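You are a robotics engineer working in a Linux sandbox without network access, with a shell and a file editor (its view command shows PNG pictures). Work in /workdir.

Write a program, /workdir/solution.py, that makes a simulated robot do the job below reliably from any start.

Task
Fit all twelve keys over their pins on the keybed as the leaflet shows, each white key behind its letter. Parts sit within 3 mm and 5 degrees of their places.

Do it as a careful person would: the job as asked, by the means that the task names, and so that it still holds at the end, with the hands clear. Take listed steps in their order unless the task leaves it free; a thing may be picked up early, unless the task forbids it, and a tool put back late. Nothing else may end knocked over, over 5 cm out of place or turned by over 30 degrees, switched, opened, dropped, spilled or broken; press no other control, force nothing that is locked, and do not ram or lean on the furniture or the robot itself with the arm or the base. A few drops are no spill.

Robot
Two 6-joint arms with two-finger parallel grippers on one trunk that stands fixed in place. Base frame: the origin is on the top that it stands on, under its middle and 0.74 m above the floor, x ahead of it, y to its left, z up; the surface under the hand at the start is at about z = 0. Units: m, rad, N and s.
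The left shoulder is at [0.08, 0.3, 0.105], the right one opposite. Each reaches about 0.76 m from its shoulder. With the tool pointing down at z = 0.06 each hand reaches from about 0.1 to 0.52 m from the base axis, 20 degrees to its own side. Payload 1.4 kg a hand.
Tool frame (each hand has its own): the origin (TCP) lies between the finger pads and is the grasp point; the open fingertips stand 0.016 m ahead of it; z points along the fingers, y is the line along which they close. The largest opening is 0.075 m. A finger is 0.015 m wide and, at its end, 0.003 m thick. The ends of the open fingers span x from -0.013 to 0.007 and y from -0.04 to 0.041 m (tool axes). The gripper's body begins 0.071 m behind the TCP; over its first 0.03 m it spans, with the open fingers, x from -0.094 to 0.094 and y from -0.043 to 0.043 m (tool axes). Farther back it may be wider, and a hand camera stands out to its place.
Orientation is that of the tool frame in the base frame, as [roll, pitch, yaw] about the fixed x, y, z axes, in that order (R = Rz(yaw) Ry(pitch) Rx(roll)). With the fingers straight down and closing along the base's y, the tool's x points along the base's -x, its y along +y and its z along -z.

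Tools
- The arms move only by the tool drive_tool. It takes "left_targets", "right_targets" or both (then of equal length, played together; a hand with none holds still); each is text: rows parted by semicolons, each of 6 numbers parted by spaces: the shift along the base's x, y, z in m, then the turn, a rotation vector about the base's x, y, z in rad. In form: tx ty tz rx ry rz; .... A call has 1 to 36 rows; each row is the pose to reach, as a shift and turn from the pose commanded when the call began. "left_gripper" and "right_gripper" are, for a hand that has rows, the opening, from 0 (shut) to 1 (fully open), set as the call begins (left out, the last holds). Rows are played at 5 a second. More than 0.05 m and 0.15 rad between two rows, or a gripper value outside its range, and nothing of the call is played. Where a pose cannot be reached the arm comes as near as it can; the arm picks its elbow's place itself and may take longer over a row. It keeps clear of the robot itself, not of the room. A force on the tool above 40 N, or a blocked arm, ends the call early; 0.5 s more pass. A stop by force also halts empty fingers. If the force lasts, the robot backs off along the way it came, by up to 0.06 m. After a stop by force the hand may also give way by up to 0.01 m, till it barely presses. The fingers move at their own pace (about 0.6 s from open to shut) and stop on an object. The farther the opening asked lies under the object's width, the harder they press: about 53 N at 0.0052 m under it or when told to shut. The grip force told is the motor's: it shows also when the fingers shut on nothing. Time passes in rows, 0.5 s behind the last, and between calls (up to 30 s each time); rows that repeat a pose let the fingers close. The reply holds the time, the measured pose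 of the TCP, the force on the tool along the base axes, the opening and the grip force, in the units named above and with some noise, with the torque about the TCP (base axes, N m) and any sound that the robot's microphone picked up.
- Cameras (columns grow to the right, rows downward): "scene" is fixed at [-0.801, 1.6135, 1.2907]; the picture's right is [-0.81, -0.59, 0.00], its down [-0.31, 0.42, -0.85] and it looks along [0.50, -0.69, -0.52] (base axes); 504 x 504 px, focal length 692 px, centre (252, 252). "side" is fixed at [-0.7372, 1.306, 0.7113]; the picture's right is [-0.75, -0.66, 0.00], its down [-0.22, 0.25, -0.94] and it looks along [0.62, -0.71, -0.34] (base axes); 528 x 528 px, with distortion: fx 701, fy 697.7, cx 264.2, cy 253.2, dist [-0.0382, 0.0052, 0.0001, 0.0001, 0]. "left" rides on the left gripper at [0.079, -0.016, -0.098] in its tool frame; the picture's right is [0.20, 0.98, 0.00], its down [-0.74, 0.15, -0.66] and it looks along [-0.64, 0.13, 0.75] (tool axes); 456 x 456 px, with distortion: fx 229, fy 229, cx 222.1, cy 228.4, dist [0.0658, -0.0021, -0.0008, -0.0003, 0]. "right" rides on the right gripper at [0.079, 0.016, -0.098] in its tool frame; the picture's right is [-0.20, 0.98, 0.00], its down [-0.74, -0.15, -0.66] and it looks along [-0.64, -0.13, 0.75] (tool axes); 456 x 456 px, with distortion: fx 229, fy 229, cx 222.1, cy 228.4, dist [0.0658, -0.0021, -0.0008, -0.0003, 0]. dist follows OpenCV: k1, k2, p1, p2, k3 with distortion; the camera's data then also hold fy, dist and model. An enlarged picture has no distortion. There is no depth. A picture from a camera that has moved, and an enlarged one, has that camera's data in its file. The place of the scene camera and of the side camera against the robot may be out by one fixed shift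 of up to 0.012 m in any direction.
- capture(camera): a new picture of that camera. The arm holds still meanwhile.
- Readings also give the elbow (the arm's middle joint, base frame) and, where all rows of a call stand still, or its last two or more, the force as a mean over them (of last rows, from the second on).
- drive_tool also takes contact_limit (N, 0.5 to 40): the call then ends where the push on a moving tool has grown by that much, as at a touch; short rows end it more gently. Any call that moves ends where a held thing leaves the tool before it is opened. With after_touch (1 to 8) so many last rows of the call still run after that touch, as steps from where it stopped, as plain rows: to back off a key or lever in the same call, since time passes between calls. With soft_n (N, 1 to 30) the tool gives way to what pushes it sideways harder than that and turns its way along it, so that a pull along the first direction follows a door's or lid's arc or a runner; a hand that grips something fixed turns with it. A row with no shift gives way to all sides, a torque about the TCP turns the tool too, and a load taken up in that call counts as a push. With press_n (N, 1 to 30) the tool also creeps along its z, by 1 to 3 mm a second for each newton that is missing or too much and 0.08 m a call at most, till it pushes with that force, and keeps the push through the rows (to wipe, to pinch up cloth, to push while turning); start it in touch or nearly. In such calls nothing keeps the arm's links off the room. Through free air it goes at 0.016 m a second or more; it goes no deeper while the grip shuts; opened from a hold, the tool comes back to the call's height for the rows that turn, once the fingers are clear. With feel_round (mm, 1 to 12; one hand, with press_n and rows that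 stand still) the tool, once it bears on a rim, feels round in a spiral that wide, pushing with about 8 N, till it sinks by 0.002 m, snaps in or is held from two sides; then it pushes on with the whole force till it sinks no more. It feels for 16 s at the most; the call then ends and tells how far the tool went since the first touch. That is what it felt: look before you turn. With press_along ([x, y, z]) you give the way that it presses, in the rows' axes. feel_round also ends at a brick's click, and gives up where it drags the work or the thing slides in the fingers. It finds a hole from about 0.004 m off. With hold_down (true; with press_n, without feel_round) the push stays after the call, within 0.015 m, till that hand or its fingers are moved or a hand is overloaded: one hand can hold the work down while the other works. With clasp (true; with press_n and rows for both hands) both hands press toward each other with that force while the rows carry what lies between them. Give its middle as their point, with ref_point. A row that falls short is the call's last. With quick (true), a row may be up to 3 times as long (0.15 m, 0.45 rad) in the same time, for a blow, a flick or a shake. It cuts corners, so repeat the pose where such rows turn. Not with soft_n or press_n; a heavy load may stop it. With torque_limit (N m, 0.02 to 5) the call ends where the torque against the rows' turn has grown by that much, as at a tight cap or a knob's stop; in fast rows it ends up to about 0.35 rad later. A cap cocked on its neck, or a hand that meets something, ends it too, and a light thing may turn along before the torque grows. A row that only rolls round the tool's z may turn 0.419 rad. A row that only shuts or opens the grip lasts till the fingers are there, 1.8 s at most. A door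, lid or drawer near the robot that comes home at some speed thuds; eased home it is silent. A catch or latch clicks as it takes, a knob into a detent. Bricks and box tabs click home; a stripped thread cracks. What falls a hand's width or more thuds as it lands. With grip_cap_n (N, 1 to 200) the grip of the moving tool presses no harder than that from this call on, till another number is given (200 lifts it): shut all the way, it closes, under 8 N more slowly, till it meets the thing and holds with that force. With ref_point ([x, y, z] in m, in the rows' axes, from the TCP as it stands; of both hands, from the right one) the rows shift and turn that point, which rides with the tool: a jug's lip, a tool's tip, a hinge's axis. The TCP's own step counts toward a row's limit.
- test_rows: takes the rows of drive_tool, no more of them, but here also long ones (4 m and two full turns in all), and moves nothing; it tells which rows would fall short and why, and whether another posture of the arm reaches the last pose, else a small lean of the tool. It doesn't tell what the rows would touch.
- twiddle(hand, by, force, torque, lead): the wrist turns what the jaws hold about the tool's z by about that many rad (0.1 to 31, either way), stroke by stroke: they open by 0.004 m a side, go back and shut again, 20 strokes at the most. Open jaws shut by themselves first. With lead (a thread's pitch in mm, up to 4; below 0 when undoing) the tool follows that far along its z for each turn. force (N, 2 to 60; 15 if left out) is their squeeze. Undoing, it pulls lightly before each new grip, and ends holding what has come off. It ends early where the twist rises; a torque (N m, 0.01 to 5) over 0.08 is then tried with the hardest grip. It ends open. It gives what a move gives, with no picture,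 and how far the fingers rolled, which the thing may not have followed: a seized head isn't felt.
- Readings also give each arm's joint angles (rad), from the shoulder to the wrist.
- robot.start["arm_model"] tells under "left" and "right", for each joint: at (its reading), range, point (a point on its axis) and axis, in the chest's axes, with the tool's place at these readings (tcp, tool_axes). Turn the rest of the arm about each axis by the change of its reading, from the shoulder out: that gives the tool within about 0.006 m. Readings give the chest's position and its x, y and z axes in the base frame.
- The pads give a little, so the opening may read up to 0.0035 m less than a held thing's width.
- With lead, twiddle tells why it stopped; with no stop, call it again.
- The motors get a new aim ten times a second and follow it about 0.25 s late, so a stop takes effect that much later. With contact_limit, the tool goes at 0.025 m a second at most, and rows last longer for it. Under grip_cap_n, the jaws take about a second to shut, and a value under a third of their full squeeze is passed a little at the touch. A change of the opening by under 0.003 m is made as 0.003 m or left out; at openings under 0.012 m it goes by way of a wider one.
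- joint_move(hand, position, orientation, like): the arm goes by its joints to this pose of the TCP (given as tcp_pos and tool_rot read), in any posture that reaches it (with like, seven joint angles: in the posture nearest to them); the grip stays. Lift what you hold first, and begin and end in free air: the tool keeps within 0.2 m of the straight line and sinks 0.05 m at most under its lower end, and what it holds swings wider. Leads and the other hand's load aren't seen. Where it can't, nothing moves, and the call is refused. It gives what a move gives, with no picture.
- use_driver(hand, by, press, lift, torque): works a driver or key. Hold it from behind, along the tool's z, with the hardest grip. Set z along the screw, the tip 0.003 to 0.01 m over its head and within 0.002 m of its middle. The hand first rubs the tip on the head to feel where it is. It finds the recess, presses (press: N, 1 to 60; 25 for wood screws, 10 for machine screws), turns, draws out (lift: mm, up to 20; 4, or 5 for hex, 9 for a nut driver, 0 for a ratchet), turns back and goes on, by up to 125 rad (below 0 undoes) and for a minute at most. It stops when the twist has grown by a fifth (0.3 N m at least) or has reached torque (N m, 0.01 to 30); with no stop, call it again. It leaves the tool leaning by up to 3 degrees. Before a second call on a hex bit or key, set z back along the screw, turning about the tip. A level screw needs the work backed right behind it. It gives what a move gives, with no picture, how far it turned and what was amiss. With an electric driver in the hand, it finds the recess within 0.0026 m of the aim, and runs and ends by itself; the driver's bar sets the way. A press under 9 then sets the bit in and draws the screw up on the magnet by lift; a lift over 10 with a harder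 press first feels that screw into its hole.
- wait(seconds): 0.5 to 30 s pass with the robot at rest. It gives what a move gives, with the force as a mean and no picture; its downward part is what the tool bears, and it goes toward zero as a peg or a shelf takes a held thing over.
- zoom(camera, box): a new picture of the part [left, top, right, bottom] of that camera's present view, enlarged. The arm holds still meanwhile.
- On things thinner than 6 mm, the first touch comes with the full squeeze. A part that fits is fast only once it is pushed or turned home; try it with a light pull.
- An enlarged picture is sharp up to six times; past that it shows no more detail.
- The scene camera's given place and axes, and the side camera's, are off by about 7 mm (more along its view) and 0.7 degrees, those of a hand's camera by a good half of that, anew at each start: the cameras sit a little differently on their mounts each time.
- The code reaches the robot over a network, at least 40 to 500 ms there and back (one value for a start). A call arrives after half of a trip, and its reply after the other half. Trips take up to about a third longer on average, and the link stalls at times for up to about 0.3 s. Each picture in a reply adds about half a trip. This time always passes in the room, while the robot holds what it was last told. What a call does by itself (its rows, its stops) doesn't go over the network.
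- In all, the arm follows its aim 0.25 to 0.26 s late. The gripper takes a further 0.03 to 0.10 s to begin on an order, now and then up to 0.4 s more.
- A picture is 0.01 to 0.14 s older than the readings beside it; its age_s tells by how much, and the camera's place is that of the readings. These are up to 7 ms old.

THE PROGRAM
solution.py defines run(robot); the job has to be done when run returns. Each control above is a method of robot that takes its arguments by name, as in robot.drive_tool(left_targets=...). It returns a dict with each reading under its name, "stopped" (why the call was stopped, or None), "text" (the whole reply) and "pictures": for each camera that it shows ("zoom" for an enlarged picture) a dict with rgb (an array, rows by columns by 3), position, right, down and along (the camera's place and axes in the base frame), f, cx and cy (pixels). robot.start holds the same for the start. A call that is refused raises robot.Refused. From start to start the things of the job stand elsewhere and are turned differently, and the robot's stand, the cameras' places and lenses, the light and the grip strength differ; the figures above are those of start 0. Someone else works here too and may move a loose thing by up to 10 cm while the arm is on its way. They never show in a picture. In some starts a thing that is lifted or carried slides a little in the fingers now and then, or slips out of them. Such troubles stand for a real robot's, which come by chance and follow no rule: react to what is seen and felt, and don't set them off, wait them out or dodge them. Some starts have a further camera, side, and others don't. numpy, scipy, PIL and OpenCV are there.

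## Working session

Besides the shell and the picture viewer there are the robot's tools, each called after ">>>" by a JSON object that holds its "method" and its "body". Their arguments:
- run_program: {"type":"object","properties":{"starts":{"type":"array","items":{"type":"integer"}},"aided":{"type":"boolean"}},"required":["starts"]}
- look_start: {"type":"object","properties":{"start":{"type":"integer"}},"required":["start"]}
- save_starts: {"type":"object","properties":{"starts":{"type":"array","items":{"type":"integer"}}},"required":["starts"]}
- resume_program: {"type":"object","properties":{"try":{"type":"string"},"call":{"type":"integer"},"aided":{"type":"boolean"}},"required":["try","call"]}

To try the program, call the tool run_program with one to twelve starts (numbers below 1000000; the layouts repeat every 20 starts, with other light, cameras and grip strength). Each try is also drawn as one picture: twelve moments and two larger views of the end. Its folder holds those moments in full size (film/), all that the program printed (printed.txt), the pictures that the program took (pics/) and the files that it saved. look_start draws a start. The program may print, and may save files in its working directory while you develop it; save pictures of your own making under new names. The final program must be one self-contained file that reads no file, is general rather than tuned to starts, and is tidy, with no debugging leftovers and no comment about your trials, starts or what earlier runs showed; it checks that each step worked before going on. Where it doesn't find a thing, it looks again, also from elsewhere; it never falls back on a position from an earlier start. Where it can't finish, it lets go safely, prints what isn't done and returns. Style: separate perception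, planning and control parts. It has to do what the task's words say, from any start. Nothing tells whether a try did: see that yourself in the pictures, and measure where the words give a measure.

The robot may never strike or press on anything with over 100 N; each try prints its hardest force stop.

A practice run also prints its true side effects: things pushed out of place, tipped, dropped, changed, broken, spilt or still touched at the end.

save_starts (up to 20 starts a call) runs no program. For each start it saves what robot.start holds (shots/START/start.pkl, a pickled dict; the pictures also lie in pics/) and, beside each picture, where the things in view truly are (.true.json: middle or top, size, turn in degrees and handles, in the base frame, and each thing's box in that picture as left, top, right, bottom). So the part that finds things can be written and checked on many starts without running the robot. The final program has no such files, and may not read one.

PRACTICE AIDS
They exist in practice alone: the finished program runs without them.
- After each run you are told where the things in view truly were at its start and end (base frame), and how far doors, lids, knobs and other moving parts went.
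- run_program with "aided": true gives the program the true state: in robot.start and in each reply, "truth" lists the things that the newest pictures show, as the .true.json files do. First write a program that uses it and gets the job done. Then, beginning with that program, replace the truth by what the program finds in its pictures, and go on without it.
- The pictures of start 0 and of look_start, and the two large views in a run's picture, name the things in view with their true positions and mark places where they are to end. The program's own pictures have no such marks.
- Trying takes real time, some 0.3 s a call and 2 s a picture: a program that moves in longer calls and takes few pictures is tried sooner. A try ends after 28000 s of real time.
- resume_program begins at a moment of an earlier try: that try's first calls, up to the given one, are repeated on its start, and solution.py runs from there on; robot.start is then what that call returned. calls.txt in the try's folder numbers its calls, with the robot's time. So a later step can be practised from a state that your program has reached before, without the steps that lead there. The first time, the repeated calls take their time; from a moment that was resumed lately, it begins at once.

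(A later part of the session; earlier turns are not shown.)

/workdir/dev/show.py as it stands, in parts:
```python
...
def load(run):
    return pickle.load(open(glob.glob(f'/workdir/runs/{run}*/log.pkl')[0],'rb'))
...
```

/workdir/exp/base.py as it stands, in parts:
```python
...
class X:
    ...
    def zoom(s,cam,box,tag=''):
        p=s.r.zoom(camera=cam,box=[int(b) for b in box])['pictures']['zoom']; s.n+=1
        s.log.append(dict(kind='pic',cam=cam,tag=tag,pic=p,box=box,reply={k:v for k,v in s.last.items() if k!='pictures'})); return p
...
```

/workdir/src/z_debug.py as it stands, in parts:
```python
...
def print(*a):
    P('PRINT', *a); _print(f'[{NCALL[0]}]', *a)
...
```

```bash
cd /workdir; cat src/d_control.py src/e_job.py src/z_debug.py build.sh dev/f.sh dev/show.py; ls; ls tries 2>/dev/null | tail
```

```text
# ======================================================================================================================
# Control
# ======================================================================================================================

TOUCH = 14.0


class Arm:
    """An arm with its gripper and its camera. Poses of the tool are its true ones, as far as they are known."""

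    def __init__(self, robot, side, scene):
        self.robot, self.side, self.scene = robot, side, scene
        self.chain = Chain(robot.start, side)
        self.read(robot.start)
        self.command = self.reading
        shot = robot.start["pictures"][side]
        self.nominal_mount = inverse(self.reading) @ self.camera_reading(shot)
        self.mount, _ = find_mount([(Picture(shot), self.opening)], self.nominal_mount)
        self.calibration = Calibration(self.chain, self.mount)
        self.load = None

    @staticmethod
    def camera_reading(shot):
        return pose(np.array(shot["position"]) * 1000, nearest_rotation([shot["right"], shot["down"], shot["along"]]))

    def read(self, reply):
        turn = Rotation.from_euler("xyz", reply[f"{self.side}_tool_rot"]).as_matrix()
        self.reading = pose(np.array(reply[f"{self.side}_tcp_pos"]) * 1000, turn)
        self.opening = reply[f"{self.side}_opening"] * 1000

    @property
    def angles(self):
        return self.chain.solve(self.reading)

    @property
    def tool(self):
        return self.calibration.tool(self.angles)

    @property
    def carried(self):
        """The held key's kind and its pose in the tool's frame."""
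        return self.load and (self.load.kind, self.mount @ self.load.pose)

    def look(self, focus=None, explore=False):
        shot = self.robot.capture(camera=self.side)["pictures"][self.side]
        self.reading = self.camera_reading(shot) @ inverse(self.nominal_mount)
        picture = Picture(shot)
        picture.hide_gripper(self.mount, self.opening)
        return self.scene.update(picture, self.calibration, self.angles, self.load, focus, explore)

    def play(self, readings, opening=None, **options):
        """Drive through poses given as the arm reads them, and return whether it got to the end unhindered."""
        rows = [difference(reading, self.command) / (1000, 1000, 1000, 1, 1, 1) for reading in readings]
        options[f"{self.side}_targets"] = "; ".join(" ".join(f"{value:.5f}" for value in row) for row in rows)
        if opening is not None:
            options[f"{self.side}_gripper"] = opening / FULL_OPENING
        reply = self.robot.drive_tool(**options)
        self.read(reply)
        through = not reply["stopped"] and not any("out of reach" in name for name in reply)
        self.command = between(readings[-1], self.reading, 0.4) if through else self.reading
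        if self.load and (self.opening < 6 or "left the" in str(reply["stopped"])):
            raise Setback("the key has slipped from the fingers")
        return through

    def follow(self, path, stride=30.0, opening=None, **options):
        """Move the tool through these poses, by at most the stride in a row."""
        readings = [self.command]
        for tool in path:
            angles = self.calibration.angles(tool)
            if angles is None:
                raise Setback("a place is out of reach")
            start, goal = readings[-1], self.chain.forward(angles)[0]
            step = difference(goal, start)
            count = 1 + int(max(np.linalg.norm(step[:3]) / stride, np.linalg.norm(step[3:]) / 0.13))
            readings += [between(start, goal, (row + 1) / count) for row in range(count)]
        readings = readings[1:] + readings[-1:]
        return all(self.play(part, opening, **options) for part in np.array_split(readings, 1 + len(readings) // 34))

    def rise(self, height):
        return self.follow([raised(self.tool, height)], stride=8.0)

    def lower(self, goal, stride=4.0):
        """Move gently to a pose nearby, and stop at a touch."""
        return self.follow([goal], stride, contact_limit=TOUCH)

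    def travel(self, goal, opening=None):
        """Go up clear of everything, and over to the goal or as near above it as is clear."""
        lift = lift_needed(self.scene, self.tool, self.carried)
        if lift > 3:
            self.rise(lift)
        if not self.follow(route(self.scene, self.calibration, self.tool, goal, self.carried)[1:], opening=opening):
            raise Setback(f"the {self.side} arm didn't get through")

    def set_fingers(self, opening):
        self.play([self.command] * 4, opening)

    def park(self):
        """Withdraw to a place in front of the arm's own shoulder, out of the other arm's way."""
        place = pose(self.chain.points[0] * (1, 1.1, 0) + (250, 0, 125)) @ POINTING_DOWN
        if np.linalg.norm(self.tool[:3, 3] - place[:3, 3]) > 40:
            self.travel(place)


# ======================================================================================================================
# The job
# ======================================================================================================================

PICK_OPENING = 32.0
RELEASE_OPENING = 18.0


def hole_errors(kind, frame, place):
    """From a key's two holes to where they are when it lies at the place, in the place's axes."""
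    return HOLES[kind] - apply(inverse(place) @ frame, HOLES[kind])


def squared_in_fingers(kind, in_tool):
    """Where a key that stood between the fingers is once they have shut on it."""
    along, across = unit(in_tool[:3, 0] * (1, 0, 1)), np.array([0, np.sign(in_tool[1, 1]), 0])
    origin = in_tool[:3, 3] * (1, 0, 1) - across * TAIL_OFFSETS.get(kind, 0.0)
    return pose(origin, np.c_[along, across, np.cross(along, across)])


class Job:
    def __init__(self, robot):
        self.scene = Scene()
        self.arms = {side: Arm(robot, side, self.scene) for side in ("left", "right")}
        self.leads = []

    def call(self, side):
        """The arm of this side, with the other one out of its way."""
        for arm in self.arms.values():
            if arm.side != side:
                arm.park()
        return self.arms[side]

    def nearest_side(self, spot):
        return min(self.arms, key=lambda side: np.linalg.norm(self.arms[side].chain.points[0, :2] - spot[:2]))

    def view(self, side, spot, swing=0.0):
        arm = self.call(side)
        arm.travel(viewpoint(arm.calibration, np.array(spot, float), swing), opening=0)
        return arm.look(explore=True)

    def get_bearings(self):
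        """Have each hand find the keybed, and then the keys on its side of it."""
        for side, sign in (("left", 1), ("right", -1)):
            calibration = self.arms[side].calibration
            for x, y in product((320, 260, 400), (70, 0, 150, -70)):
                spot = (x, sign * y) if self.scene.keybed is None else self.scene.keybed.centre[:2] + (x - 370, y - 70)
                self.view(side, spot, sign * 0.3)
                if calibration.anchored:
                    break
            else:
                raise Setback(f"the {side} camera doesn't find the keybed")
            for x in (-110, -10, 90):
                self.view(side, apply(self.scene.keybed.pose, (x, sign * 240, 0)))

    def find(self, seat):
        """A loose key for this seat."""
        spots = [(lead, swing) for lead in self.leads[-1:] for swing in (0.0, 0.9, -0.9)]
        spots += [(apply(self.scene.keybed.pose, (x, y, 0)), swing)
                  for swing, y, x in product((0.0, 0.9, -0.9), (240, -240, 140, -140, 340, -340, 0), (-10, -110, 90))]
        for spot, swing in spots[:20]:
            keys = self.scene.loose(seat.kind)
            if keys:
                return min(keys, key=lambda key: np.linalg.norm(key.centre - self.scene.place_of(seat)[:3, 3]))
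            self.view(self.nearest_side(spot), spot, swing)
        raise RuntimeError(f"key {seat.name} isn't to be found")

    def forget(self, key, spot):
        self.scene.keys = [other for other in self.scene.keys if other is not key]
        self.leads.append(spot)

    def pick(self, arm, key, grasp):
        arm.travel(key.pose @ grasp, PICK_OPENING)
        for _ in range(5):
            before = key.centre
            if not arm.look(key).confirms(key):
                self.forget(key, before)
                raise Setback("the key isn't where it was")
            if np.linalg.norm(key.centre - before) > 15:
                raise Setback("the key has been moved")
            miss = difference(key.pose @ grasp, arm.tool)
            if np.linalg.norm(miss[:2]) > 5 or np.linalg.norm(miss[3:]) > 3 * DEG:
                arm.travel(key.pose @ grasp)
            elif abs(miss[2]) > 1.2 or np.linalg.norm(miss[:2]) > 2.5:
                if not arm.lower(key.pose @ grasp, 5.0):
                    raise Setback("the fingers met something beside the key")
            else:
                break
        else:
            raise Setback("the hand doesn't settle at the key")
        in_tool = squared_in_fingers(key.kind, inverse(arm.tool) @ key.pose)
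        arm.set_fingers(0)
        if not 7 < arm.opening < 14:
            arm.set_fingers(PICK_OPENING)
            self.forget(key, key.centre)
            raise Setback("the fingers didn't shut on the key")
        key.pose, key.slack, key.seat, key.held, arm.load = inverse(arm.mount) @ in_tool, IN_FINGERS, None, True, key

    def held_pose(self, arm):
        """Look where the held key is."""
        seen = arm.look()
        if not seen.confirms(arm.load):
            raise Setback("the key isn't in the fingers as it was")
        return seen.camera @ arm.load.pose

    def tool_for(self, arm, frame):
        return frame @ inverse(arm.carried[1])

    def release(self, arm, opening):
        key = arm.load
        key.pose, key.slack, key.held, arm.load = arm.tool @ arm.carried[1], ON_BOARD, False, None
        arm.set_fingers(opening)
        return key

    def lay_down(self, arm, place):
        arm.travel(self.tool_for(arm, place))
        self.held_pose(arm)
        arm.lower(self.tool_for(arm, raised(place, -1.5)))
        key = self.release(arm, 26)
        key.pose = flat(*key.pose[:2, 3], heading(key.pose))
        arm.rise(lift_needed(self.scene, arm.tool, None))
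        arm.look(key)

    def align(self, arm, goal, frame, tolerance):
        """Bring the held key from where it was last seen to a pose by sight, and return where it is then."""
        for _ in range(5):
            errors = hole_errors(arm.load.kind, frame, goal)
            if np.linalg.norm(errors[:, :2], axis=1).max() < tolerance and np.abs(errors[:, 2]).max() < 2.2:
                break
            tool = self.tool_for(arm, goal)
            arm.follow([raised(tool, 4)] * int(errors[:, 2].mean() > -3) + [tool], 3.0, contact_limit=TOUCH)
            frame = self.held_pose(arm)
        return frame

    def insert(self, arm, seat):
        kind, place = seat.kind, self.scene.place_of(seat)
        arm.travel(self.tool_for(arm, place))
        for _ in range(4):
            frame = self.align(arm, raised(place, 23), self.held_pose(arm), 1.5)
            self.align(arm, raised(place, PIN_LENGTH + 3), frame, 0.9)
            seated = self.tool_for(arm, place)
            arm.lower(raised(seated, max(-2.0, -finger_room(self.scene, seated, RELEASE_OPENING + 2, None))), 2.5)
            heights = -hole_errors(kind, self.held_pose(arm), place)[:, 2]
            if heights.max() < PIN_LENGTH - 3:
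                key = self.release(arm, RELEASE_OPENING)
                key.pose, key.slack, key.seat = place, OVER_PINS, seat
                arm.rise(lift_needed(self.scene, arm.tool, None))
                return self.check(arm, key)
            arm.follow([self.tool_for(arm, raised(place, 23))], 4.0)
        raise Setback("the key doesn't go over its pins")

    def check(self, arm, key):
        key.slack = OVER_PINS
        seen = arm.look(key)
        key.slack = ON_PINS
        errors = hole_errors(key.kind, seen.poses[key], key.pose)
        if not seen.confirms(key) or np.abs(errors).max() > 2:
            print(f"Key {key.seat.name} doesn't sit right.")

    def recover(self):
        for arm in self.arms.values():
            if arm.load and arm.opening < 6:
                self.forget(arm.load, arm.tool[:3, 3])
                arm.load = None
                arm.look(explore=True)
            elif arm.load:
                raise RuntimeError("still held")

    def fill(self, seat):
        for _ in range(5):
            try:
                key = self.find(seat)
                transfer = plan_transfer(self.scene, {side: arm.calibration for side, arm in self.arms.items()}, key, seat)
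                arm = self.call(transfer.side)
                self.pick(arm, key, transfer.grasp)
                if transfer.stopover is None:
                    return self.insert(arm, seat)
                self.lay_down(arm, transfer.stopover)
            except Setback as setback:
                print(f"Key {seat.name}: {setback}.")
                self.recover()

    def run(self):
        self.get_bearings()
        for seat in SEATS:
            self.fill(seat)
        for arm in self.arms.values():
            arm.park()


def run(robot):
    Job(robot).run()


# ---- debug ----
import pickle, time, traceback, copy
LOG = []; T0 = [0.0]; NCALL = [0]
def _f(v, n=1): return '(' + ' '.join(f'{x:.{n}f}' for x in np.ravel(v)) + ')'
def _d(t): return _f(np.asarray(t) * [1, 1, 1, 1 / DEG, 1 / DEG, 1 / DEG])
def P(*a): LOG.append(dict(kind='text', text=' '.join(str(x) for x in a), n=NCALL[0]))
_print = print
def print(*a):
    P('PRINT', *a); _print(f'[{NCALL[0]}]', *a)
class Spy:
    def __init__(s, r): s.r = r; s.start = r.start; s.Refused = r.Refused; s.last = None
    def __getattr__(s, name):
        def call(**k):
            NCALL[0] += 1; rep = getattr(s.r, name)(**k); s.last = rep
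            if name == 'drive_tool':
                h = 'left' if 'left_targets' in k else 'right'; rows = k[h + '_targets'].split(';')
                odd = [str(v)[:90] for kk, v in rep.items() if 'reach' in kk or 'sound' in kk or 'hear' in kk]
                P('   drive', h[0], len(rows), _d(np.array(rows[-1].split(), float) * [1000, 1000, 1000, 1, 1, 1]), {kk: v for kk, v in k.items() if 'targets' not in kk} or '', 'F', _f(rep[h + '_wrist_force'], 0), 'op', round(rep[h + '_opening'] * 1000, 1), 't', rep['time_s'], rep['stopped'] or '', odd or '')
            return rep
        return call
_look = Arm.look
def look(s, focus=None, explore=False):
    before = list(s.scene.keys); pred = s.tool @ s.mount; t = time.time(); prior = [copy.copy(b) for b in s.scene.resting() + [s.load] * bool(s.load)]; cal = copy.deepcopy(s.calibration)
    m = _look(s, focus, explore)
    shot = s.robot.last['pictures'][s.side]
    bodies = [replace(b, pose=m.poses[b]) for b in m.poses]
    LOG.append(dict(kind='pic', n=NCALL[0], side=s.side, shot={**shot, 'rgb': cv2.imencode('.png', np.asarray(shot['rgb']))[1]}, mount=s.mount, op=s.opening, cam=m.camera, angles=s.angles,
                    cal=(cal.state, cal.covariance, cal.last_angles, cal.anchored), truth=s.robot.last.get('truth'),
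                    prior=[(b.kind, b.pose, b.slack, b.seat and b.seat.name, b.held) for b in prior], bodies=[(b.kind, b.pose, b.slack, b.seat and b.seat.name, b.held) for b in bodies]))
    P('  look', s.side[0], '%.1fs' % (time.time() - t), _d(difference(m.camera, pred)), ' '.join('%s%s:%d/%.2f' % ('*' if b.held else '' if b in before or b.kind == 'keybed' else '+', b.kind[:2], m.evidence[b], m.support[b]) for b in m.support if m.evidence[b] > 20 and (b.held or b is focus or b not in before or m.support[b] < .7 or explore)),
      ('GONE ' + str([k.kind for k in before if k not in s.scene.keys])) * any(k not in s.scene.keys for k in before),
      ('hand ' + _d(to_twist(inverse(POINTING_DOWN) @ s.mount @ m.poses[s.load]))) if s.load and s.load in m.poses else '')
    return m
Arm.look = look
_he = hole_errors
def hole_errors(kind, frame, place):
    e = _he(kind, frame, place); P('    holes off', _f(-e[0], 2), _f(-e[1], 2)); return e
def _trace(cls, name):
    f = getattr(cls, name)
    def g(s, *a, **k):
        P(name.upper(), *[x.side if isinstance(x, Arm) else x.name if isinstance(x, Seat) else x.kind + _f(x.centre, 0) if isinstance(x, Body) else _f(x[:3, 3], 0) if isinstance(x, np.ndarray) and x.ndim == 2 else x for x in a]); r = f(s, *a, **k); return r
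    setattr(cls, name, g)
for _n in [n for n in vars(Job) if n in 'view fill pick lay_down insert align release recover press check inspect put_away search'.split()]: _trace(Job, _n)
_run = run
def run(robot):
    try: _run(Spy(robot))
    except Exception as x: P(traceback.format_exc()); print("CRASH", repr(x))
    finally:
        pickle.dump(dict(log=LOG, start={k: v for k, v in robot.start.items()}), open('log.pkl', 'wb'))
        open('log.txt', 'w').write('\n'.join(f"{e['n']:4d} {e['text']}" for e in LOG if e['kind'] == 'text'))
        _print('calls', NCALL[0])
#!/bin/bash
# build.sh [dev]: join the parts into solution.py
cd /workdir; cat src/[a-y]_*.py > solution.py
[ "$1" = dev ] && cat src/z_debug.py >> solution.py
[ -n "$2" ] && cat $2 >> solution.py
python -m py_compile solution.py && wc -l solution.py
f () 
{ 
    awk -v a=$2 -v b=$3 '$1+0>=a && $1+0<=b' runs/$1/log.txt | sed "s/{'contact_limit': 14.0}/c/; s/{'[a-z]*_gripper': \([0-9.]\{3,4\}\)[0-9]*}/g\1/; s/ t [0-9.]* / /; s/   */ /g" | cut -c1-170
}
# show.py RUN n1 n2 ... : overlays of logged looks
exec(open('/workdir/dev/lib.py').read())
def load(run):
    return pickle.load(open(glob.glob(f'/workdir/runs/{run}*/log.pkl')[0],'rb'))
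def pic_of(e):
    p=Picture({**e['shot'],'rgb':cv2.imdecode(e['shot']['rgb'],1)}); p.hide_gripper(e['mount'],e['op']); return p
def bodies_of(rows): return [Body(k,p,s,next((x for x in SEATS if x.name==n),None),h) for k,p,s,n,h in rows]
if __name__=='__main__':
    import os
    L=load(sys.argv[1]); E={e['n']:e for e in L['log'] if e['kind']=='pic'}; ims=[]
    k=float(os.environ.get('K',1.3)); box=[int(v) for v in os.environ.get('BOX','0 0 456 310').split()]
    for a in sys.argv[2:]:
        e=E[int(a)]; im=draw(pic_of(e),e['cam'],[] if os.environ.get('RAW') else bodies_of(e['bodies']),k=k,rows=456)
        ims.append(label(im[int(box[1]*k):int(box[3]*k),int(box[0]*k):int(box[2]*k)],a))
    mont(ims,min(len(ims),int(1850/ims[0].shape[1])))
__pycache__
build.sh
dev
exp
mont.py
pics
runs
shots
solution.py
src
start0
```

```bash
cd /workdir; source dev/f.sh; f 010_start0 140 215; K=2 BOX="60 0 360 300" python dev/show.py 010_start2 $(grep -E "look" runs/010_start2/log.txt | awk '$1>=246 && $1<=262 {print $1}' | head -6); f 010_start2 238 270
```

```text
 140 drive r 18 (47.5 -316.3 65.9 5.3 8.8 15.1) F (-0 1 -0) op 26.5 
 140 PICK left F(269 -10 10) (69 5 31)
 141 drive l 19 (-52.4 -327.4 -62.0 0.1 -7.0 -15.2) g0.42 F (-1 3 -0) op 32.4 
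 142 look l 4.1s (-0.9 0.8 -1.3 0.2 -0.0 -0.2) ke:172/0.53 F:178/0.99 
 143 drive l 8 (1.1 -1.6 -30.2 -0.1 -0.2 -0.1) c F (0 1 0) op 32.4 
 144 look l 1.9s (0.0 -1.1 0.2 0.2 0.0 -0.0) ke:116/0.87 F:175/0.88 
 145 drive l 2 (-0.3 0.4 -1.1 0.1 0.0 -0.0) c F (0 1 -0) op 32.4 
 146 look l 1.6s (-0.7 -0.8 0.3 0.1 0.1 -0.0) ke:108/0.83 F:173/0.92 
 147 drive l 2 (0.1 0.4 -0.4 0.1 0.0 -0.0) c F (1 1 0) op 32.4 
 148 look l 1.5s (-0.7 -0.5 0.3 0.0 0.0 -0.1) ke:108/0.83 E:57/0.70 F:172/0.92 
 149 drive l 2 (-0.1 0.4 -0.5 0.0 0.0 -0.0) c F (-2 3 -0) op 32.4 
 150 look l 2.7s (-0.3 -0.6 -0.1 0.0 -0.1 -0.1) ke:105/0.75 F:169/0.93 
 151 drive l 4 (0.0 0.0 0.0 0.0 0.0 0.0) g0.0 F (0 -0 1) op 11.3 
 151 INSERT left F
 152 drive l 7 (-0.3 0.3 41.4 -0.0 -0.0 0.0) F (-0 -1 -2) op 11.3 
 153 drive l 10 (114.3 127.0 12.2 -0.6 -0.4 15.2) F (-4 1 -1) op 11.3 
 154 look l 2.0s (0.1 0.7 2.0 -0.3 0.0 0.1) ke:305/0.90 *F:55/0.98 hand (-71.9 -4.9 -20.2 -0.1 7.7 -0.0)
 154 ALIGN left (303 121 45) (302 122 54) 1.5
 154 holes off (-0.90 0.93 8.80) (-0.91 1.05 9.51)
 155 drive l 4 (0.3 -0.9 -8.8 0.2 0.2 -0.1) c F (-0 -0 1) op 11.3 
 156 look l 2.4s (0.0 0.4 -0.1 -0.0 0.1 -0.1) ke:295/0.90 *F:56/0.98 hand (-71.8 -4.8 -20.2 -0.1 7.7 -0.1)
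 156 holes off (1.27 -0.08 2.52) (1.27 -0.19 3.72)
 157 drive l 2 (-0.7 -0.2 -1.1 -0.0 0.3 -0.0) c F (5 -2 2) op 11.3 
 158 look l 2.0s (0.7 0.8 -0.1 0.0 0.1 0.1) ke:299/0.93 *F:56/0.98 hand (-71.8 -4.8 -20.2 -0.1 7.8 -0.1)
 158 holes off (-0.57 0.23 -0.71) (-0.57 0.10 -0.82)
 158 ALIGN left (303 121 36) (302 121 44) 0.9
 158 holes off (-0.57 0.23 8.59) (-0.57 0.10 8.48)
 159 drive l 5 (0.4 0.4 -9.1 0.0 -0.0 0.1) c F (-0 0 1) op 11.3 
 160 look l 2.0s (-0.2 -0.2 0.0 0.0 0.0 -0.1) ke:290/0.92 *F:57/0.98 hand (-71.8 -4.7 -20.3 -0.1 7.7 -0.1)
 160 holes off (0.72 -0.34 0.75) (0.73 -0.57 1.13)
 161 drive l 5 (-0.1 0.1 -0.3 0.0 0.2 0.1) c F (-1 -1 1) op 11.3 
 162 look l 2.0s (0.1 0.0 0.0 0.0 -0.0 -0.1) ke:282/0.93 *F:58/0.98 hand (-71.8 -4.7 -20.2 -0.1 7.7 -0.2)
 162 holes off (1.08 -0.43 0.97) (1.09 -0.75 1.45)
 163 drive l 5 (-0.4 -0.0 -0.4 0.1 0.1 0.0) c F (-3 1 0) op 11.3 
 164 look l 2.2s (-0.2 -0.3 0.1 -0.0 -0.0 -0.1) ke:276/0.95 *F:53/0.98 hand (-71.9 -4.7 -20.1 -0.1 7.8 -0.2)
 164 holes off (0.55 -0.02 0.38) (0.57 -0.47 -0.16)
 165 drive l 4 (-0.3 0.0 -7.3 -0.0 -0.1 0.1) c F (1 -1 1) op 11.3 
 166 look l 3.3s (0.3 -0.3 0.1 0.1 0.1 0.1) ke:262/0.89 *F:48/0.98 hand (-71.9 -4.7 -20.2 -0.1 7.8 -0.2)
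 166 holes off (0.08 0.04 8.01) (0.09 -0.29 7.42)
 167 drive l 6 (-0.6 -0.2 16.2 -0.0 -0.1 0.0) F (2 -1 -2) op 11.3 
 168 look l 2.6s (-0.6 -0.2 -0.0 -0.0 0.1 -0.0) ke:306/0.89 *F:53/0.98 hand (-71.9 -4.7 -20.1 -0.1 7.8 -0.2)
 168 ALIGN left (303 121 45) (302 121 39) 1.5
 168 holes off (-1.33 0.39 -5.88) (-1.34 0.41 -7.54)
 169 drive l 6 (0.3 -0.1 2.5 -0.1 -0.3 -0.0) c F (5 -3 1) op 11.3 
 170 look l 2.0s (0.3 0.2 0.1 0.1 0.1 0.1) ke:301/0.97 *F:56/0.98 hand (-71.9 -4.6 -20.2 -0.1 7.8 -0.2)
 170 holes off (-0.12 -0.29 -1.53) (-0.13 -0.22 -2.44)
 171 drive l 5 (-0.0 -0.2 0.5 0.0 -0.1 0.0) c F (2 -1 -0) op 11.3 
 172 look l 1.8s (0.2 0.3 -0.3 -0.0 0.1 0.1) ke:306/0.88 *F:56/0.98 hand (-71.9 -4.6 -20.1 -0.1 7.8 -0.2)
 172 holes off (-0.40 -0.38 -0.08) (-0.41 -0.36 -0.41)
 172 ALIGN left (303 121 36) (303 120 45) 0.9
 172 holes off (-0.40 -0.38 9.22) (-0.41 -0.36 8.89)
 173 drive l 5 (0.1 0.1 -9.4 0.0 -0.1 -0.1) c F (1 -0 -0) op 11.3 
 174 look l 1.9s (-0.1 -0.4 0.2 0.1 -0.0 -0.0) ke:284/0.93 *F:59/0.98 hand (-71.9 -4.6 -20.0 -0.1 7.8 -0.2)
 174 holes off (0.28 -0.86 1.32) (0.27 -0.86 1.71)
 175 drive l 5 (-0.3 0.4 -0.4 0.0 0.1 0.0) c F (2 -1 2) op 11.3 
 176 look l 2.1s (-0.1 -0.2 0.4 0.0 0.0 0.0) ke:283/0.94 *F:58/0.98 hand (-71.9 -4.6 -20.1 -0.1 7.8 -0.3)
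 176 holes off (0.23 -0.83 0.86) (0.23 -0.88 1.36)
 177 drive l 5 (0.1 0.5 -0.2 0.1 0.1 0.1) c F (1 -1 0) op 11.3 
 178 look l 1.8s (-0.6 -0.7 0.1 -0.0 -0.0 -0.1) ke:288/0.89 *F:53/0.98 hand (-71.9 -4.6 -20.0 -0.1 7.8 -0.3)
 178 holes off (-0.82 -0.22 0.49) (-0.82 -0.24 0.49)
 179 drive l 4 (0.9 0.3 -7.3 0.0 -0.0 0.1) c F (-0 -0 1) op 11.3 
 180 look l 2.2s (0.2 -0.2 0.2 0.0 0.0 -0.1) ke:277/0.94 *F:56/0.98 hand (-71.9 -4.6 -20.2 -0.1 7.8 -0.3)
 180 holes off (0.24 -0.77 9.85) (0.24 -0.78 10.37)
 181 drive l 5 (-0.3 0.5 15.2 0.1 0.1 -0.0) F (-1 -0 -2) op 11.3 
 182 look l 1.9s (-0.1 -0.2 0.2 0.0 0.0 0.0) ke:298/0.93 *F:54/0.98 hand (-71.9 -4.6 -20.1 -0.1 7.8 -0.3)
 182 ALIGN left (303 121 45) (301 121 42) 1.5
 182 holes off (-1.99 0.48 -3.22) (-2.00 0.48 -4.24)
 183 drive l 5 (0.6 -0.5 1.4 0.0 -0.2 -0.0) c F (0 -1 -0) op 11.3 
 184 look l 2.1s (0.1 -0.1 0.2 0.0 0.0 -0.1) ke:300/0.96 *F:56/0.98 hand (-71.9 -4.6 -20.2 -0.1 7.8 -0.3)
 184 holes off (0.47 -0.49 1.02) (0.47 -0.63 0.98)
 184 ALIGN left (303 121 36) (303 120 46) 0.9
 184 holes off (0.47 -0.49 10.32) (0.47 -0.63 10.28)
 185 drive l 5 (-0.1 0.3 -9.7 0.1 0.1 0.0) c F (1 -0 0) op 11.3 
 186 look l 2.2s (-0.2 -0.2 0.2 -0.0 -0.0 -0.0) ke:289/0.91 *F:54/0.98 hand (-71.9 -4.6 -20.1 -0.1 7.8 -0.3)
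 186 holes off (0.07 -0.30 1.41) (0.07 -0.37 1.57)
 187 drive l 5 (-0.1 0.1 -7.5 0.0 0.0 0.0) c F (-0 0 1) op 11.3 
 188 look l 2.0s (0.0 0.1 0.1 -0.0 0.0 -0.0) ke:276/0.92 *F:49/0.98 hand (-71.9 -4.6 -20.2 -0.1 7.8 -0.3)
 188 holes off (-0.16 -0.21 8.93) (-0.16 -0.23 9.24)
 189 drive l 5 (-0.1 -0.3 15.3 0.0 0.0 -0.1) F (-0 0 -1) op 11.3 
 190 look l 2.0s (-0.1 -0.3 -0.0 -0.0 0.0 -0.1) ke:294/0.91 *F:54/0.98 hand (-71.9 -4.6 -20.1 -0.1 7.8 -0.3)
 190 ALIGN left (303 121 45) (302 121 42) 1.5
 190 holes off (-1.21 0.42 -3.58) (-1.21 0.38 -4.30)
 191 drive l 5 (0.3 -0.3 1.7 -0.0 -0.1 -0.0) c F (1 -1 0) op 11.3 
 192 look l 2.0s (-0.3 0.0 0.0 -0.0 0.0 -0.1) ke:301/0.87 *F:56/0.98 hand (-71.9 -4.6 -20.1 -0.1 7.8 -0.3)
 192 holes off (-0.01 -0.14 -0.06) (-0.00 -0.19 -0.41)
 192 ALIGN left (303 121 36) (303 121 45) 0.9
 192 holes off (-0.01 -0.14 9.24) (-0.00 -0.19 8.89)
 193 drive l 5 (-0.2 0.0 -9.5 -0.0 -0.1 -0.0) c F (-1 0 -0) op 11.3 
 194 look l 2.5s (-0.2 0.2 0.2 0.0 0.0 -0.0) ke:289/0.91 *F:53/0.98 hand (-71.9 -4.5 -20.1 -0.1 7.8 -0.3)
 194 holes off (-0.08 -0.08 0.45) (-0.08 -0.10 0.45)
 195 drive l 4 (-0.0 -0.3 -7.3 0.0 0.1 -0.0) c F (-0 -0 1) op 11.3 
 196 look l 1.9s (-0.2 -0.7 -0.1 0.1 0.0 -0.0) ke:264/0.92 *F:48/0.98 hand (-71.9 -4.5 -20.1 -0.1 7.8 -0.3)
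 196 holes off (0.38 -0.29 7.96) (0.38 -0.28 8.17)
 197 drive l 5 (-0.2 0.2 15.9 0.1 0.0 0.0) F (0 0 -1) op 11.3 
 197 PRINT Key F: the key doesn't go over its pins.
 197 RECOVER
 197 Traceback (most recent call last):
 197 PRINT CRASH RuntimeError('still held')
 238 look r 5.2s (0.2 0.0 0.0 0.1 0.1 0.0) ke:113/0.77 *B:81/0.98 hand (-72.4 5.2 -13.2 0.1 13.9 -0.1)
 238 holes off (-0.09 -0.11 1.79) (-0.10 -0.21 2.18)
 238 RELEASE right 18.0
 239 drive r 4 (0.0 0.0 0.0 0.0 0.0 0.0) g0.24 F (1 -1 0) op 18.2 
 240 drive r 3 (-0.4 -0.2 14.8 -0.1 -0.1 -0.0) F (-1 -1 -0) op 18.2 
 240 CHECK right B(386 -6 32)
 241 look r 1.7s (0.5 -0.1 -0.1 0.1 -0.0 -0.0) ke:102/0.82 B:126/0.92 
 241 holes off (0.08 -0.14 -1.03) (0.07 -0.25 -0.23)
 241 FILL C sharp
 242 drive r 18 (-66.1 -310.9 56.4 1.6 13.9 -0.7) F (-0 -0 -1) op 18.2 
 242 PICK left black(270 287 16) (48 0 38)
 243 drive l 21 (-40.1 -31.5 -67.8 -5.5 -9.1 -89.2) g0.42 F (6 -1 3) op 32.0 
 244 look l 1.1s (0.1 0.2 -0.9 0.1 -0.8 -0.2) ke:111/0.83 bl:161/0.96 
 245 drive l 5 (-2.1 -2.6 -19.1 -0.0 0.8 -0.3) c F (-4 2 -2) op 32.0 
 246 look l 1.1s (-0.7 -0.4 -1.2 0.1 0.4 0.0) ke:34/0.73 bl:159/0.94 
 247 drive l 4 (0.0 0.0 0.0 0.0 0.0 0.0) g0.0 F (0 0 0) op 10.2 
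 247 INSERT left C sharp
 248 drive l 7 (0.1 0.3 41.5 0.1 -0.0 0.1) F (1 -0 -2) op 10.2 
 249 drive l 26 (129.7 -172.3 12.3 0.3 3.7 89.7) F (-2 2 -1) op 10.2 
 250 look l 9.6s (1.3 0.6 1.0 -0.5 0.2 -0.0) ke:131/0.50 *bl:80/0.66 hand (-53.1 -0.3 -28.7 -0.1 4.8 -0.2)
 250 ALIGN left (351 126 45) (351 125 56) 1.5
 250 holes off (-0.00 -0.56 11.37) (-0.10 -1.41 15.44)
 251 drive l 6 (1.9 0.7 -12.6 0.8 2.7 0.3) c F (-2 1 -1) op 10.2 
 252 look l 11.1s (0.2 -0.8 -0.1 0.0 0.0 -0.1) ke:137/0.82 *bl:82/0.63 hand (-53.3 -0.2 -28.2 -0.4 9.1 -0.1)
 252 holes off (-0.00 -0.85 -0.06) (-0.22 -1.00 -6.09)
 253 drive l 6 (-2.1 0.8 3.1 0.1 -4.1 0.1) c F (2 -2 -0) op 10.2 
 254 look l 8.1s (0.4 0.8 -0.2 -0.0 0.1 0.2) ke:129/0.91 *bl:85/0.70 hand (-54.5 -0.2 -27.9 -0.3 8.8 -0.1)
 254 holes off (-0.22 1.35 -2.69) (-0.22 1.78 -2.98)
 255 drive l 5 (0.9 -1.1 1.1 -0.1 0.1 -0.2) c F (1 0 0) op 10.2 
 256 look l 7.7s (0.4 0.1 0.1 -0.0 -0.0 0.0) ke:132/0.92 *bl:81/0.78 hand (-54.8 -0.2 -27.3 -0.3 9.1 -0.1)
 256 holes off (0.23 -0.69 0.90) (0.23 -0.36 0.58)
 256 ALIGN left (351 126 36) (352 125 46) 0.9
 256 holes off (0.23 -0.69 10.20) (0.23 -0.36 9.88)
 257 drive l 5 (0.3 0.2 -10.0 -0.1 -0.3 -0.1) c F (7 -2 0) op 10.2 
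 258 look l 11.6s (0.6 0.1 -0.2 -0.0 -0.0 0.0) ke:95/0.91 *bl:64/0.53 hand (-45.9 -0.0 -20.3 -0.5 12.7 -0.1)
 258 PRINT Key C sharp: the key isn't in the fingers as it was.
 258 RECOVER
 258 Traceback (most recent call last):
 258 PRINT CRASH RuntimeError('still held')
```

View /workdir/pics/m.png

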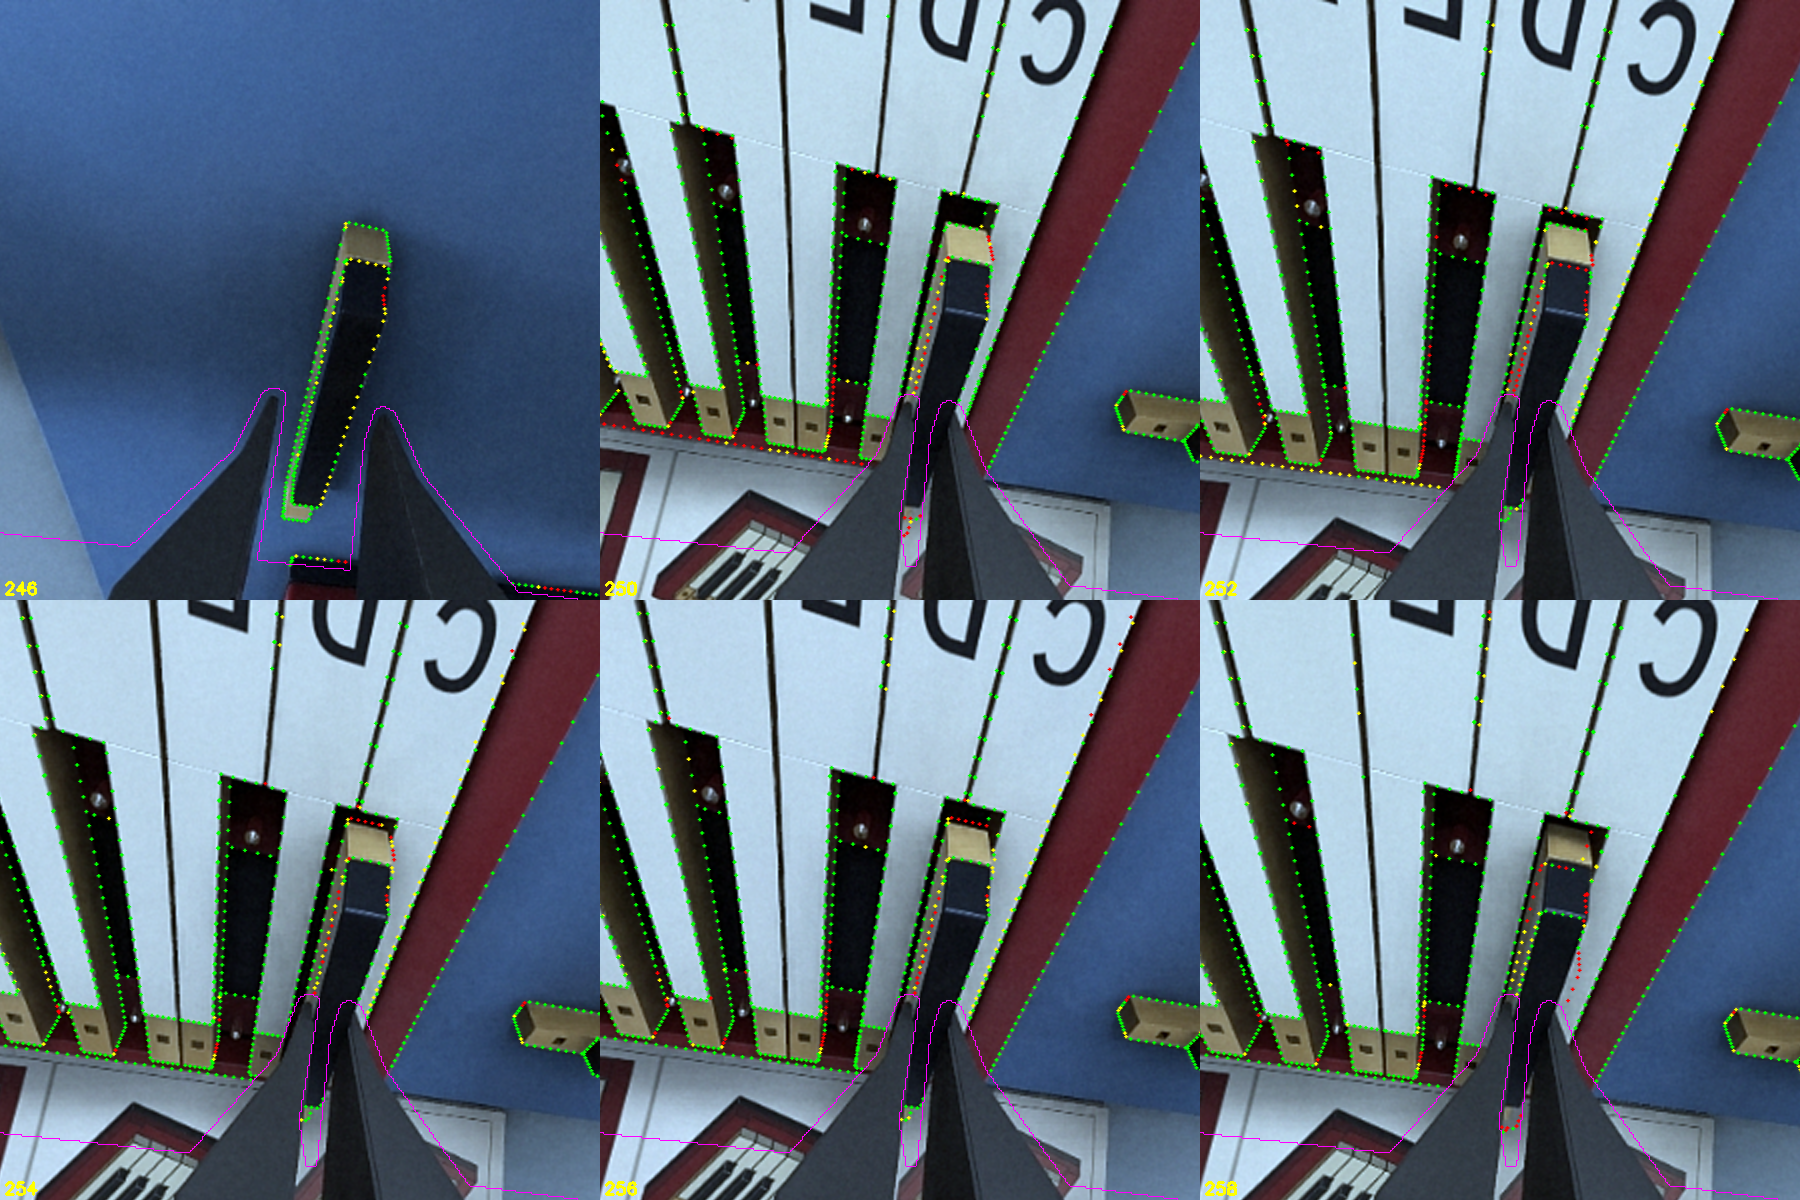

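```bash
cd /workdir; cat dev/lib.py; ls exp runs runs/010_start2; sed -n 240,260p runs/010_start2/calls.txt | cut -c1-160; cat exp/e6.py | head -40
```

```text
import pickle,sys,time,glob
src=''.join(open(f).read() for f in sorted(glob.glob('/workdir/src/[a-y]_*.py')))
open('/tmp/_all.py','w').write(src)
exec(compile(src,'/tmp/_all.py','exec'))
np.set_printoptions(precision=2,suppress=True,linewidth=220)
def toolpose(r,h): return pose(np.array(r[h+'_tcp_pos'])*1000,Rotation.from_euler('xyz',r[h+'_tool_rot']).as_matrix())
def campose(d): return pose(np.array(d['position'])*1000,Rotation.from_matrix(np.array([d['right'],d['down'],d['along']]).T).as_matrix())
def degs(t): return t*[1,1,1,1/DEG,1/DEG,1/DEG]
def draw(pic,camera,bodies,poses=None,k=2,rows=340):
    im=cv2.resize((pic.rgb*.85).clip(0,255).astype(np.uint8)[:,:,::-1],None,fx=k,fy=k,interpolation=cv2.INTER_CUBIC)
    if bodies:
        P=[(poses or {}).get(b,b.pose) for b in bodies]; P=[p if b.held else inverse(camera)@p for b,p in zip(bodies,P)]
        o,l,t,w,c=expected_edges(pic,[b.shape for b in bodies],P)
        if len(o):
            pts=np.array([apply(P[i],x) for i,x in zip(o,l)]); e=pic.find_edges(pts,t,w,c,2); m=e.misses(pts)
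            for q,r in zip(pic.project(pts),m): cv2.circle(im,tuple((((q+.5)*k-.5)*16).astype(int)),int(10*k),(0,255,0) if abs(r)<.5 else (0,255,255) if abs(r)<1.2 else (0,0,255),-1,cv2.LINE_AA,4)
    cs,_=cv2.findContours(cv2.resize(np.uint8(pic.hidden),None,fx=k,fy=k),cv2.RETR_LIST,cv2.CHAIN_APPROX_NONE); cv2.drawContours(im,cs,-1,(255,0,255),1)
    return im[:int(rows*k)]
def mont(ims,cols,path='/workdir/pics/m.png'):
    ims=list(ims); ims+=[ims[0]*0]*(-len(ims)%cols)
    cv2.imwrite(path,np.vstack([np.hstack(ims[i:i+cols]) for i in range(0,len(ims),cols)]))
def label(im,t):
    im=np.ascontiguousarray(im); cv2.putText(im,t,(4,im.shape[0]-6),0,.55,(0,255,255),2); return im
exp:
base.py
e1.py
e2.py
e3.py
e4.py
e5.py
e6.py
kin.py

runs:
002_start6
003_start6
004_start6
005_start6
006_start3
006_start6
007_start0
007_start1
007_start2
007_start3
007_start4
007_start5
007_start7
007_start8
008_start1
009_start2
009_start3
009_start4
010_start0
010_start1
010_start2
010_start3

runs/010_start2:
calls.txt
film
film.png
log.pkl
log.txt
pics
printed.txt
solution.py
240 466.3 s drive_tool
241 466.6 s capture
242 471.9 s drive_tool
243 477.1 s drive_tool
244 477.3 s capture
245 479.4 s drive_tool
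246 479.6 s capture
247 481.7 s drive_tool
248 483.9 s drive_tool
249 489.9 s drive_tool
250 490.1 s capture
251 500.8 s drive_tool
252 501.1 s capture
253 513.3 s drive_tool
254 513.5 s capture
255 522.2 s drive_tool
256 522.5 s capture
257 530.9 s drive_tool
258 531.2 s capture
def insert(self, arm, seat):
    kind, place = seat.kind, self.scene.place_of(seat)
    arm.travel(self.tool_for(arm, place))
    rs=np.random.default_rng(int(arm.mount[0,3]*1e4)%1000)
    self.align(arm, raised(place, 24), 1.0)
    for i in range(16):
        r=1.0+.15*i; a=i*np.pi/2+(np.pi/4 if rs.random()<.25 else 0)
        goal=place@pose((r*np.cos(a),r*np.sin(a),0))
        if goal[1,3]>place[1,3]+2: goal[1,3]=place[1,3]+2
        for j in range(3):
            arm.follow([self.tool_for(arm, raised(goal,19)),self.tool_for(arm, raised(goal,14.5))],3.0)
            f=self.held_pose(arm); e0=-_he(kind,f,place)
            if np.abs(_he(kind,f,goal)[:,:2]).max()<.7: break
        c0=arm.carried[1]
        ok=arm.lower(raised(arm.calibration.tool(arm.chain.solve(arm.command)), -e0[:,2].mean()+4), 2.5); rep=arm.robot.last
        e1=-_he(kind,self.held_pose(arm),place)
        print(_f(e0),'->',_f(e1),'F',_f(rep['left_wrist_force'],0),'' if ok else 'STOP','slid',_d(difference(arm.carried[1],c0))if np.abs(difference(arm.carried[1],c0)[:3]).max()>.5 else '')
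        arm.rise(19-e1[:,2].min())
    raise RuntimeError('end')
Job.insert=insert
```

```bash
cd /workdir; cat > exp/e7.py <<'EOF'
def run(robot):
    out=[]
    for box in ([180,80,294,194],[160,170,274,284]):
        out.append(robot.zoom(camera='left',box=box)['pictures']['zoom'])
    out.append(robot.capture(camera='left')['pictures']['left'])
    # a look at loose black keys from the side
    for cam in ('right',):
        out.append(robot.capture(camera=cam)['pictures'][cam])
    pickle.dump(out,open('z.pkl','wb'))
EOF
./build.sh dev exp/e7.py; ls shots | head -30; python - <<'EOF'
import glob
print(sorted(glob.glob('/workdir/runs/00[2-6]*/pics/*zoom*png'))[:60])
EOF
```

```text
1343 solution.py
0
1
10
11
12
13
14
15
16
17
18
19
2
3
4
5
6
7
8
9
['/workdir/runs/002_start6/pics/001_zoom.png', '/workdir/runs/002_start6/pics/002_zoom.png', '/workdir/runs/002_start6/pics/003_zoom.png', '/workdir/runs/002_start6/pics/004_zoom.png', '/workdir/runs/002_start6/pics/005_zoom.png', '/workdir/runs/002_start6/pics/006_zoom.png', '/workdir/runs/002_start6/pics/007_zoom.png', '/workdir/runs/002_start6/pics/009_zoom.png', '/workdir/runs/002_start6/pics/010_zoom.png', '/workdir/runs/002_start6/pics/011_zoom.png', '/workdir/runs/002_start6/pics/012_zoom.png', '/workdir/runs/003_start6/pics/008_zoom.png', '/workdir/runs/003_start6/pics/009_zoom.png', '/workdir/runs/003_start6/pics/014_zoom.png', '/workdir/runs/003_start6/pics/015_zoom.png', '/workdir/runs/003_start6/pics/016_zoom.png', '/workdir/runs/003_start6/pics/022_zoom.png', '/workdir/runs/003_start6/pics/023_zoom.png', '/workdir/runs/003_start6/pics/028_zoom.png', '/workdir/runs/003_start6/pics/029_zoom.png', '/workdir/runs/003_start6/pics/030_zoom.png', '/workdir/runs/003_start6/pics/036_zoom.png', '/workdir/runs/003_start6/pics/037_zoom.png',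 '/workdir/runs/003_start6/pics/038_zoom.png', '/workdir/runs/003_start6/pics/043_zoom.png', '/workdir/runs/003_start6/pics/044_zoom.png', '/workdir/runs/003_start6/pics/050_zoom.png', '/workdir/runs/003_start6/pics/051_zoom.png', '/workdir/runs/003_start6/pics/052_zoom.png', '/workdir/runs/003_start6/pics/057_zoom.png', '/workdir/runs/003_start6/pics/058_zoom.png', '/workdir/runs/003_start6/pics/064_zoom.png', '/workdir/runs/003_start6/pics/065_zoom.png', '/workdir/runs/005_start6/pics/003_zoom.png', '/workdir/runs/005_start6/pics/004_zoom.png', '/workdir/runs/005_start6/pics/005_zoom.png', '/workdir/runs/005_start6/pics/009_zoom.png', '/workdir/runs/005_start6/pics/010_zoom.png', '/workdir/runs/005_start6/pics/011_zoom.png', '/workdir/runs/005_start6/pics/014_zoom.png', '/workdir/runs/005_start6/pics/015_zoom.png', '/workdir/runs/005_start6/pics/016_zoom.png', '/workdir/runs/005_start6/pics/020_zoom.png', '/workdir/runs/005_start6/pics/021_zoom.png', '/workdir/runs/005_start6/pics/024_zoom.png', '/workdir/runs/005_start6/pics/025_zoom.png', '/workdir/runs/005_start6/pics/029_zoom.png', '/workdir/runs/005_start6/pics/030_zoom.png', '/workdir/runs/005_start6/pics/031_zoom.png', '/workdir/runs/005_start6/pics/034_zoom.png', '/workdir/runs/005_start6/pics/035_zoom.png', '/workdir/runs/005_start6/pics/036_zoom.png', '/workdir/runs/005_start6/pics/039_zoom.png', '/workdir/runs/005_start6/pics/040_zoom.png', '/workdir/runs/005_start6/pics/041_zoom.png', '/workdir/runs/005_start6/pics/045_zoom.png', '/workdir/runs/005_start6/pics/046_zoom.png', '/workdir/runs/005_start6/pics/049_zoom.png', '/workdir/runs/005_start6/pics/050_zoom.png', '/workdir/runs/005_start6/pics/064_zoom.png']
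```

>>> {"method": "resume_program", "body": {"try": "010_start2", "call": 256}}

```text
start 2: the program ran to its end; ended at 524 s after 4 calls; force stops 0; side effects: keys sharp0 is still touched; picture: runs/011_start2/film.png
truly, at the start (base frame, m): white piano key middle [0.385, 0.318, 0.022], turned -180.0 degrees; white piano key middle [0.33, -0.178, 0.022], turned 0.0 degrees; white piano key middle [0.22, 0.318, 0.022], turned -180.0 degrees; white piano key middle [0.44, -0.178, 0.022], turned 0.0 degrees; white piano key middle [0.495, 0.318, 0.022], turned -180.0 degrees; white piano key middle [0.33, 0.318, 0.022], turned -180.0 degrees; white piano key middle [0.275, -0.178, 0.022], turned 0.0 degrees; black piano key middle [0.275, 0.293, 0.028], turned -180.0 degrees; black piano key middle [0.44, 0.293, 0.028], turned -180.0 degrees; black piano key middle [0.22, -0.153, 0.028], turned 0.0 degrees; black piano key middle [0.385, -0.153, 0.028], turned 0.0 degrees; black piano key middle [0.495, -0.153, 0.028], turned 0.0 degrees; keybed frame middle [0.382, 0.07, 0.03], turned -90.0 degrees; keybed kit board middle [0.345, 0.07, 0.006], turned -90.0 degrees; keybed leaflet middle [0.63, 0.07, 0.133], turned -90.0 degrees; address label middle [0.32, -0.66, 0.075], turned -90.0 degrees
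truly, at the end (base frame, m): white piano key middle [0.388, 0.141, 0.044], turned -90.0 degrees; white piano key middle [0.388, 0.117, 0.044], turned -90.0 degrees; white piano key middle [0.387, 0.094, 0.044], turned -90.0 degrees; white piano key middle [0.387, 0.07, 0.044], turned -90.0 degrees; white piano key middle [0.388, 0.046, 0.044], turned -90.0 degrees; white piano key middle [0.388, 0.023, 0.044], turned -90.0 degrees; white piano key middle [0.387, 0.0, 0.044], turned -90.0 degrees; black piano key middle [0.415, 0.131, 0.072], turned -90.0 degrees; black piano key middle [0.44, 0.293, 0.028], turned 180.0 degrees; black piano key middle [0.22, -0.153, 0.028], turned 0.0 degrees; black piano key middle [0.385, -0.153, 0.028], turned 0.0 degrees; black piano key middle [0.495, -0.153, 0.028], turned 0.0 degrees; keybed frame middle [0.382, 0.07, 0.03], turned -90.0 degrees; keybed kit board middle [0.345, 0.07, 0.006], turned -90.0 degrees; keybed leaflet middle [0.63, 0.07, 0.133], turned -90.0 degrees; address label middle [0.32, -0.66, 0.075], turned -90.0 degrees
```

```bash
cd /workdir; python - <<'EOF'
import pickle,cv2,numpy as np
o=pickle.load(open('runs/011_start2/z.pkl','rb'))
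ims=[cv2.resize((np.array(z['rgb'])[:,:,::-1]/255.)**.6*255,(900,900),interpolation=cv2.INTER_CUBIC).clip(0,255).astype(np.uint8) for z in o[:2]]
print([np.array(z['rgb']).shape for z in o],[ (z['f'],z['cx'],z['cy']) for z in o])
cv2.imwrite('pics/m.png',np.hstack(ims))
EOF
```

```text
[(456, 456, 3), (456, 456, 3), (456, 456, 3), (456, 456, 3)] [(922.0, 168.7, 587.2), (919.4, 248.1, 233.4), (229.0, 222.1, 228.4), (229.0, 222.1, 228.4)]
```

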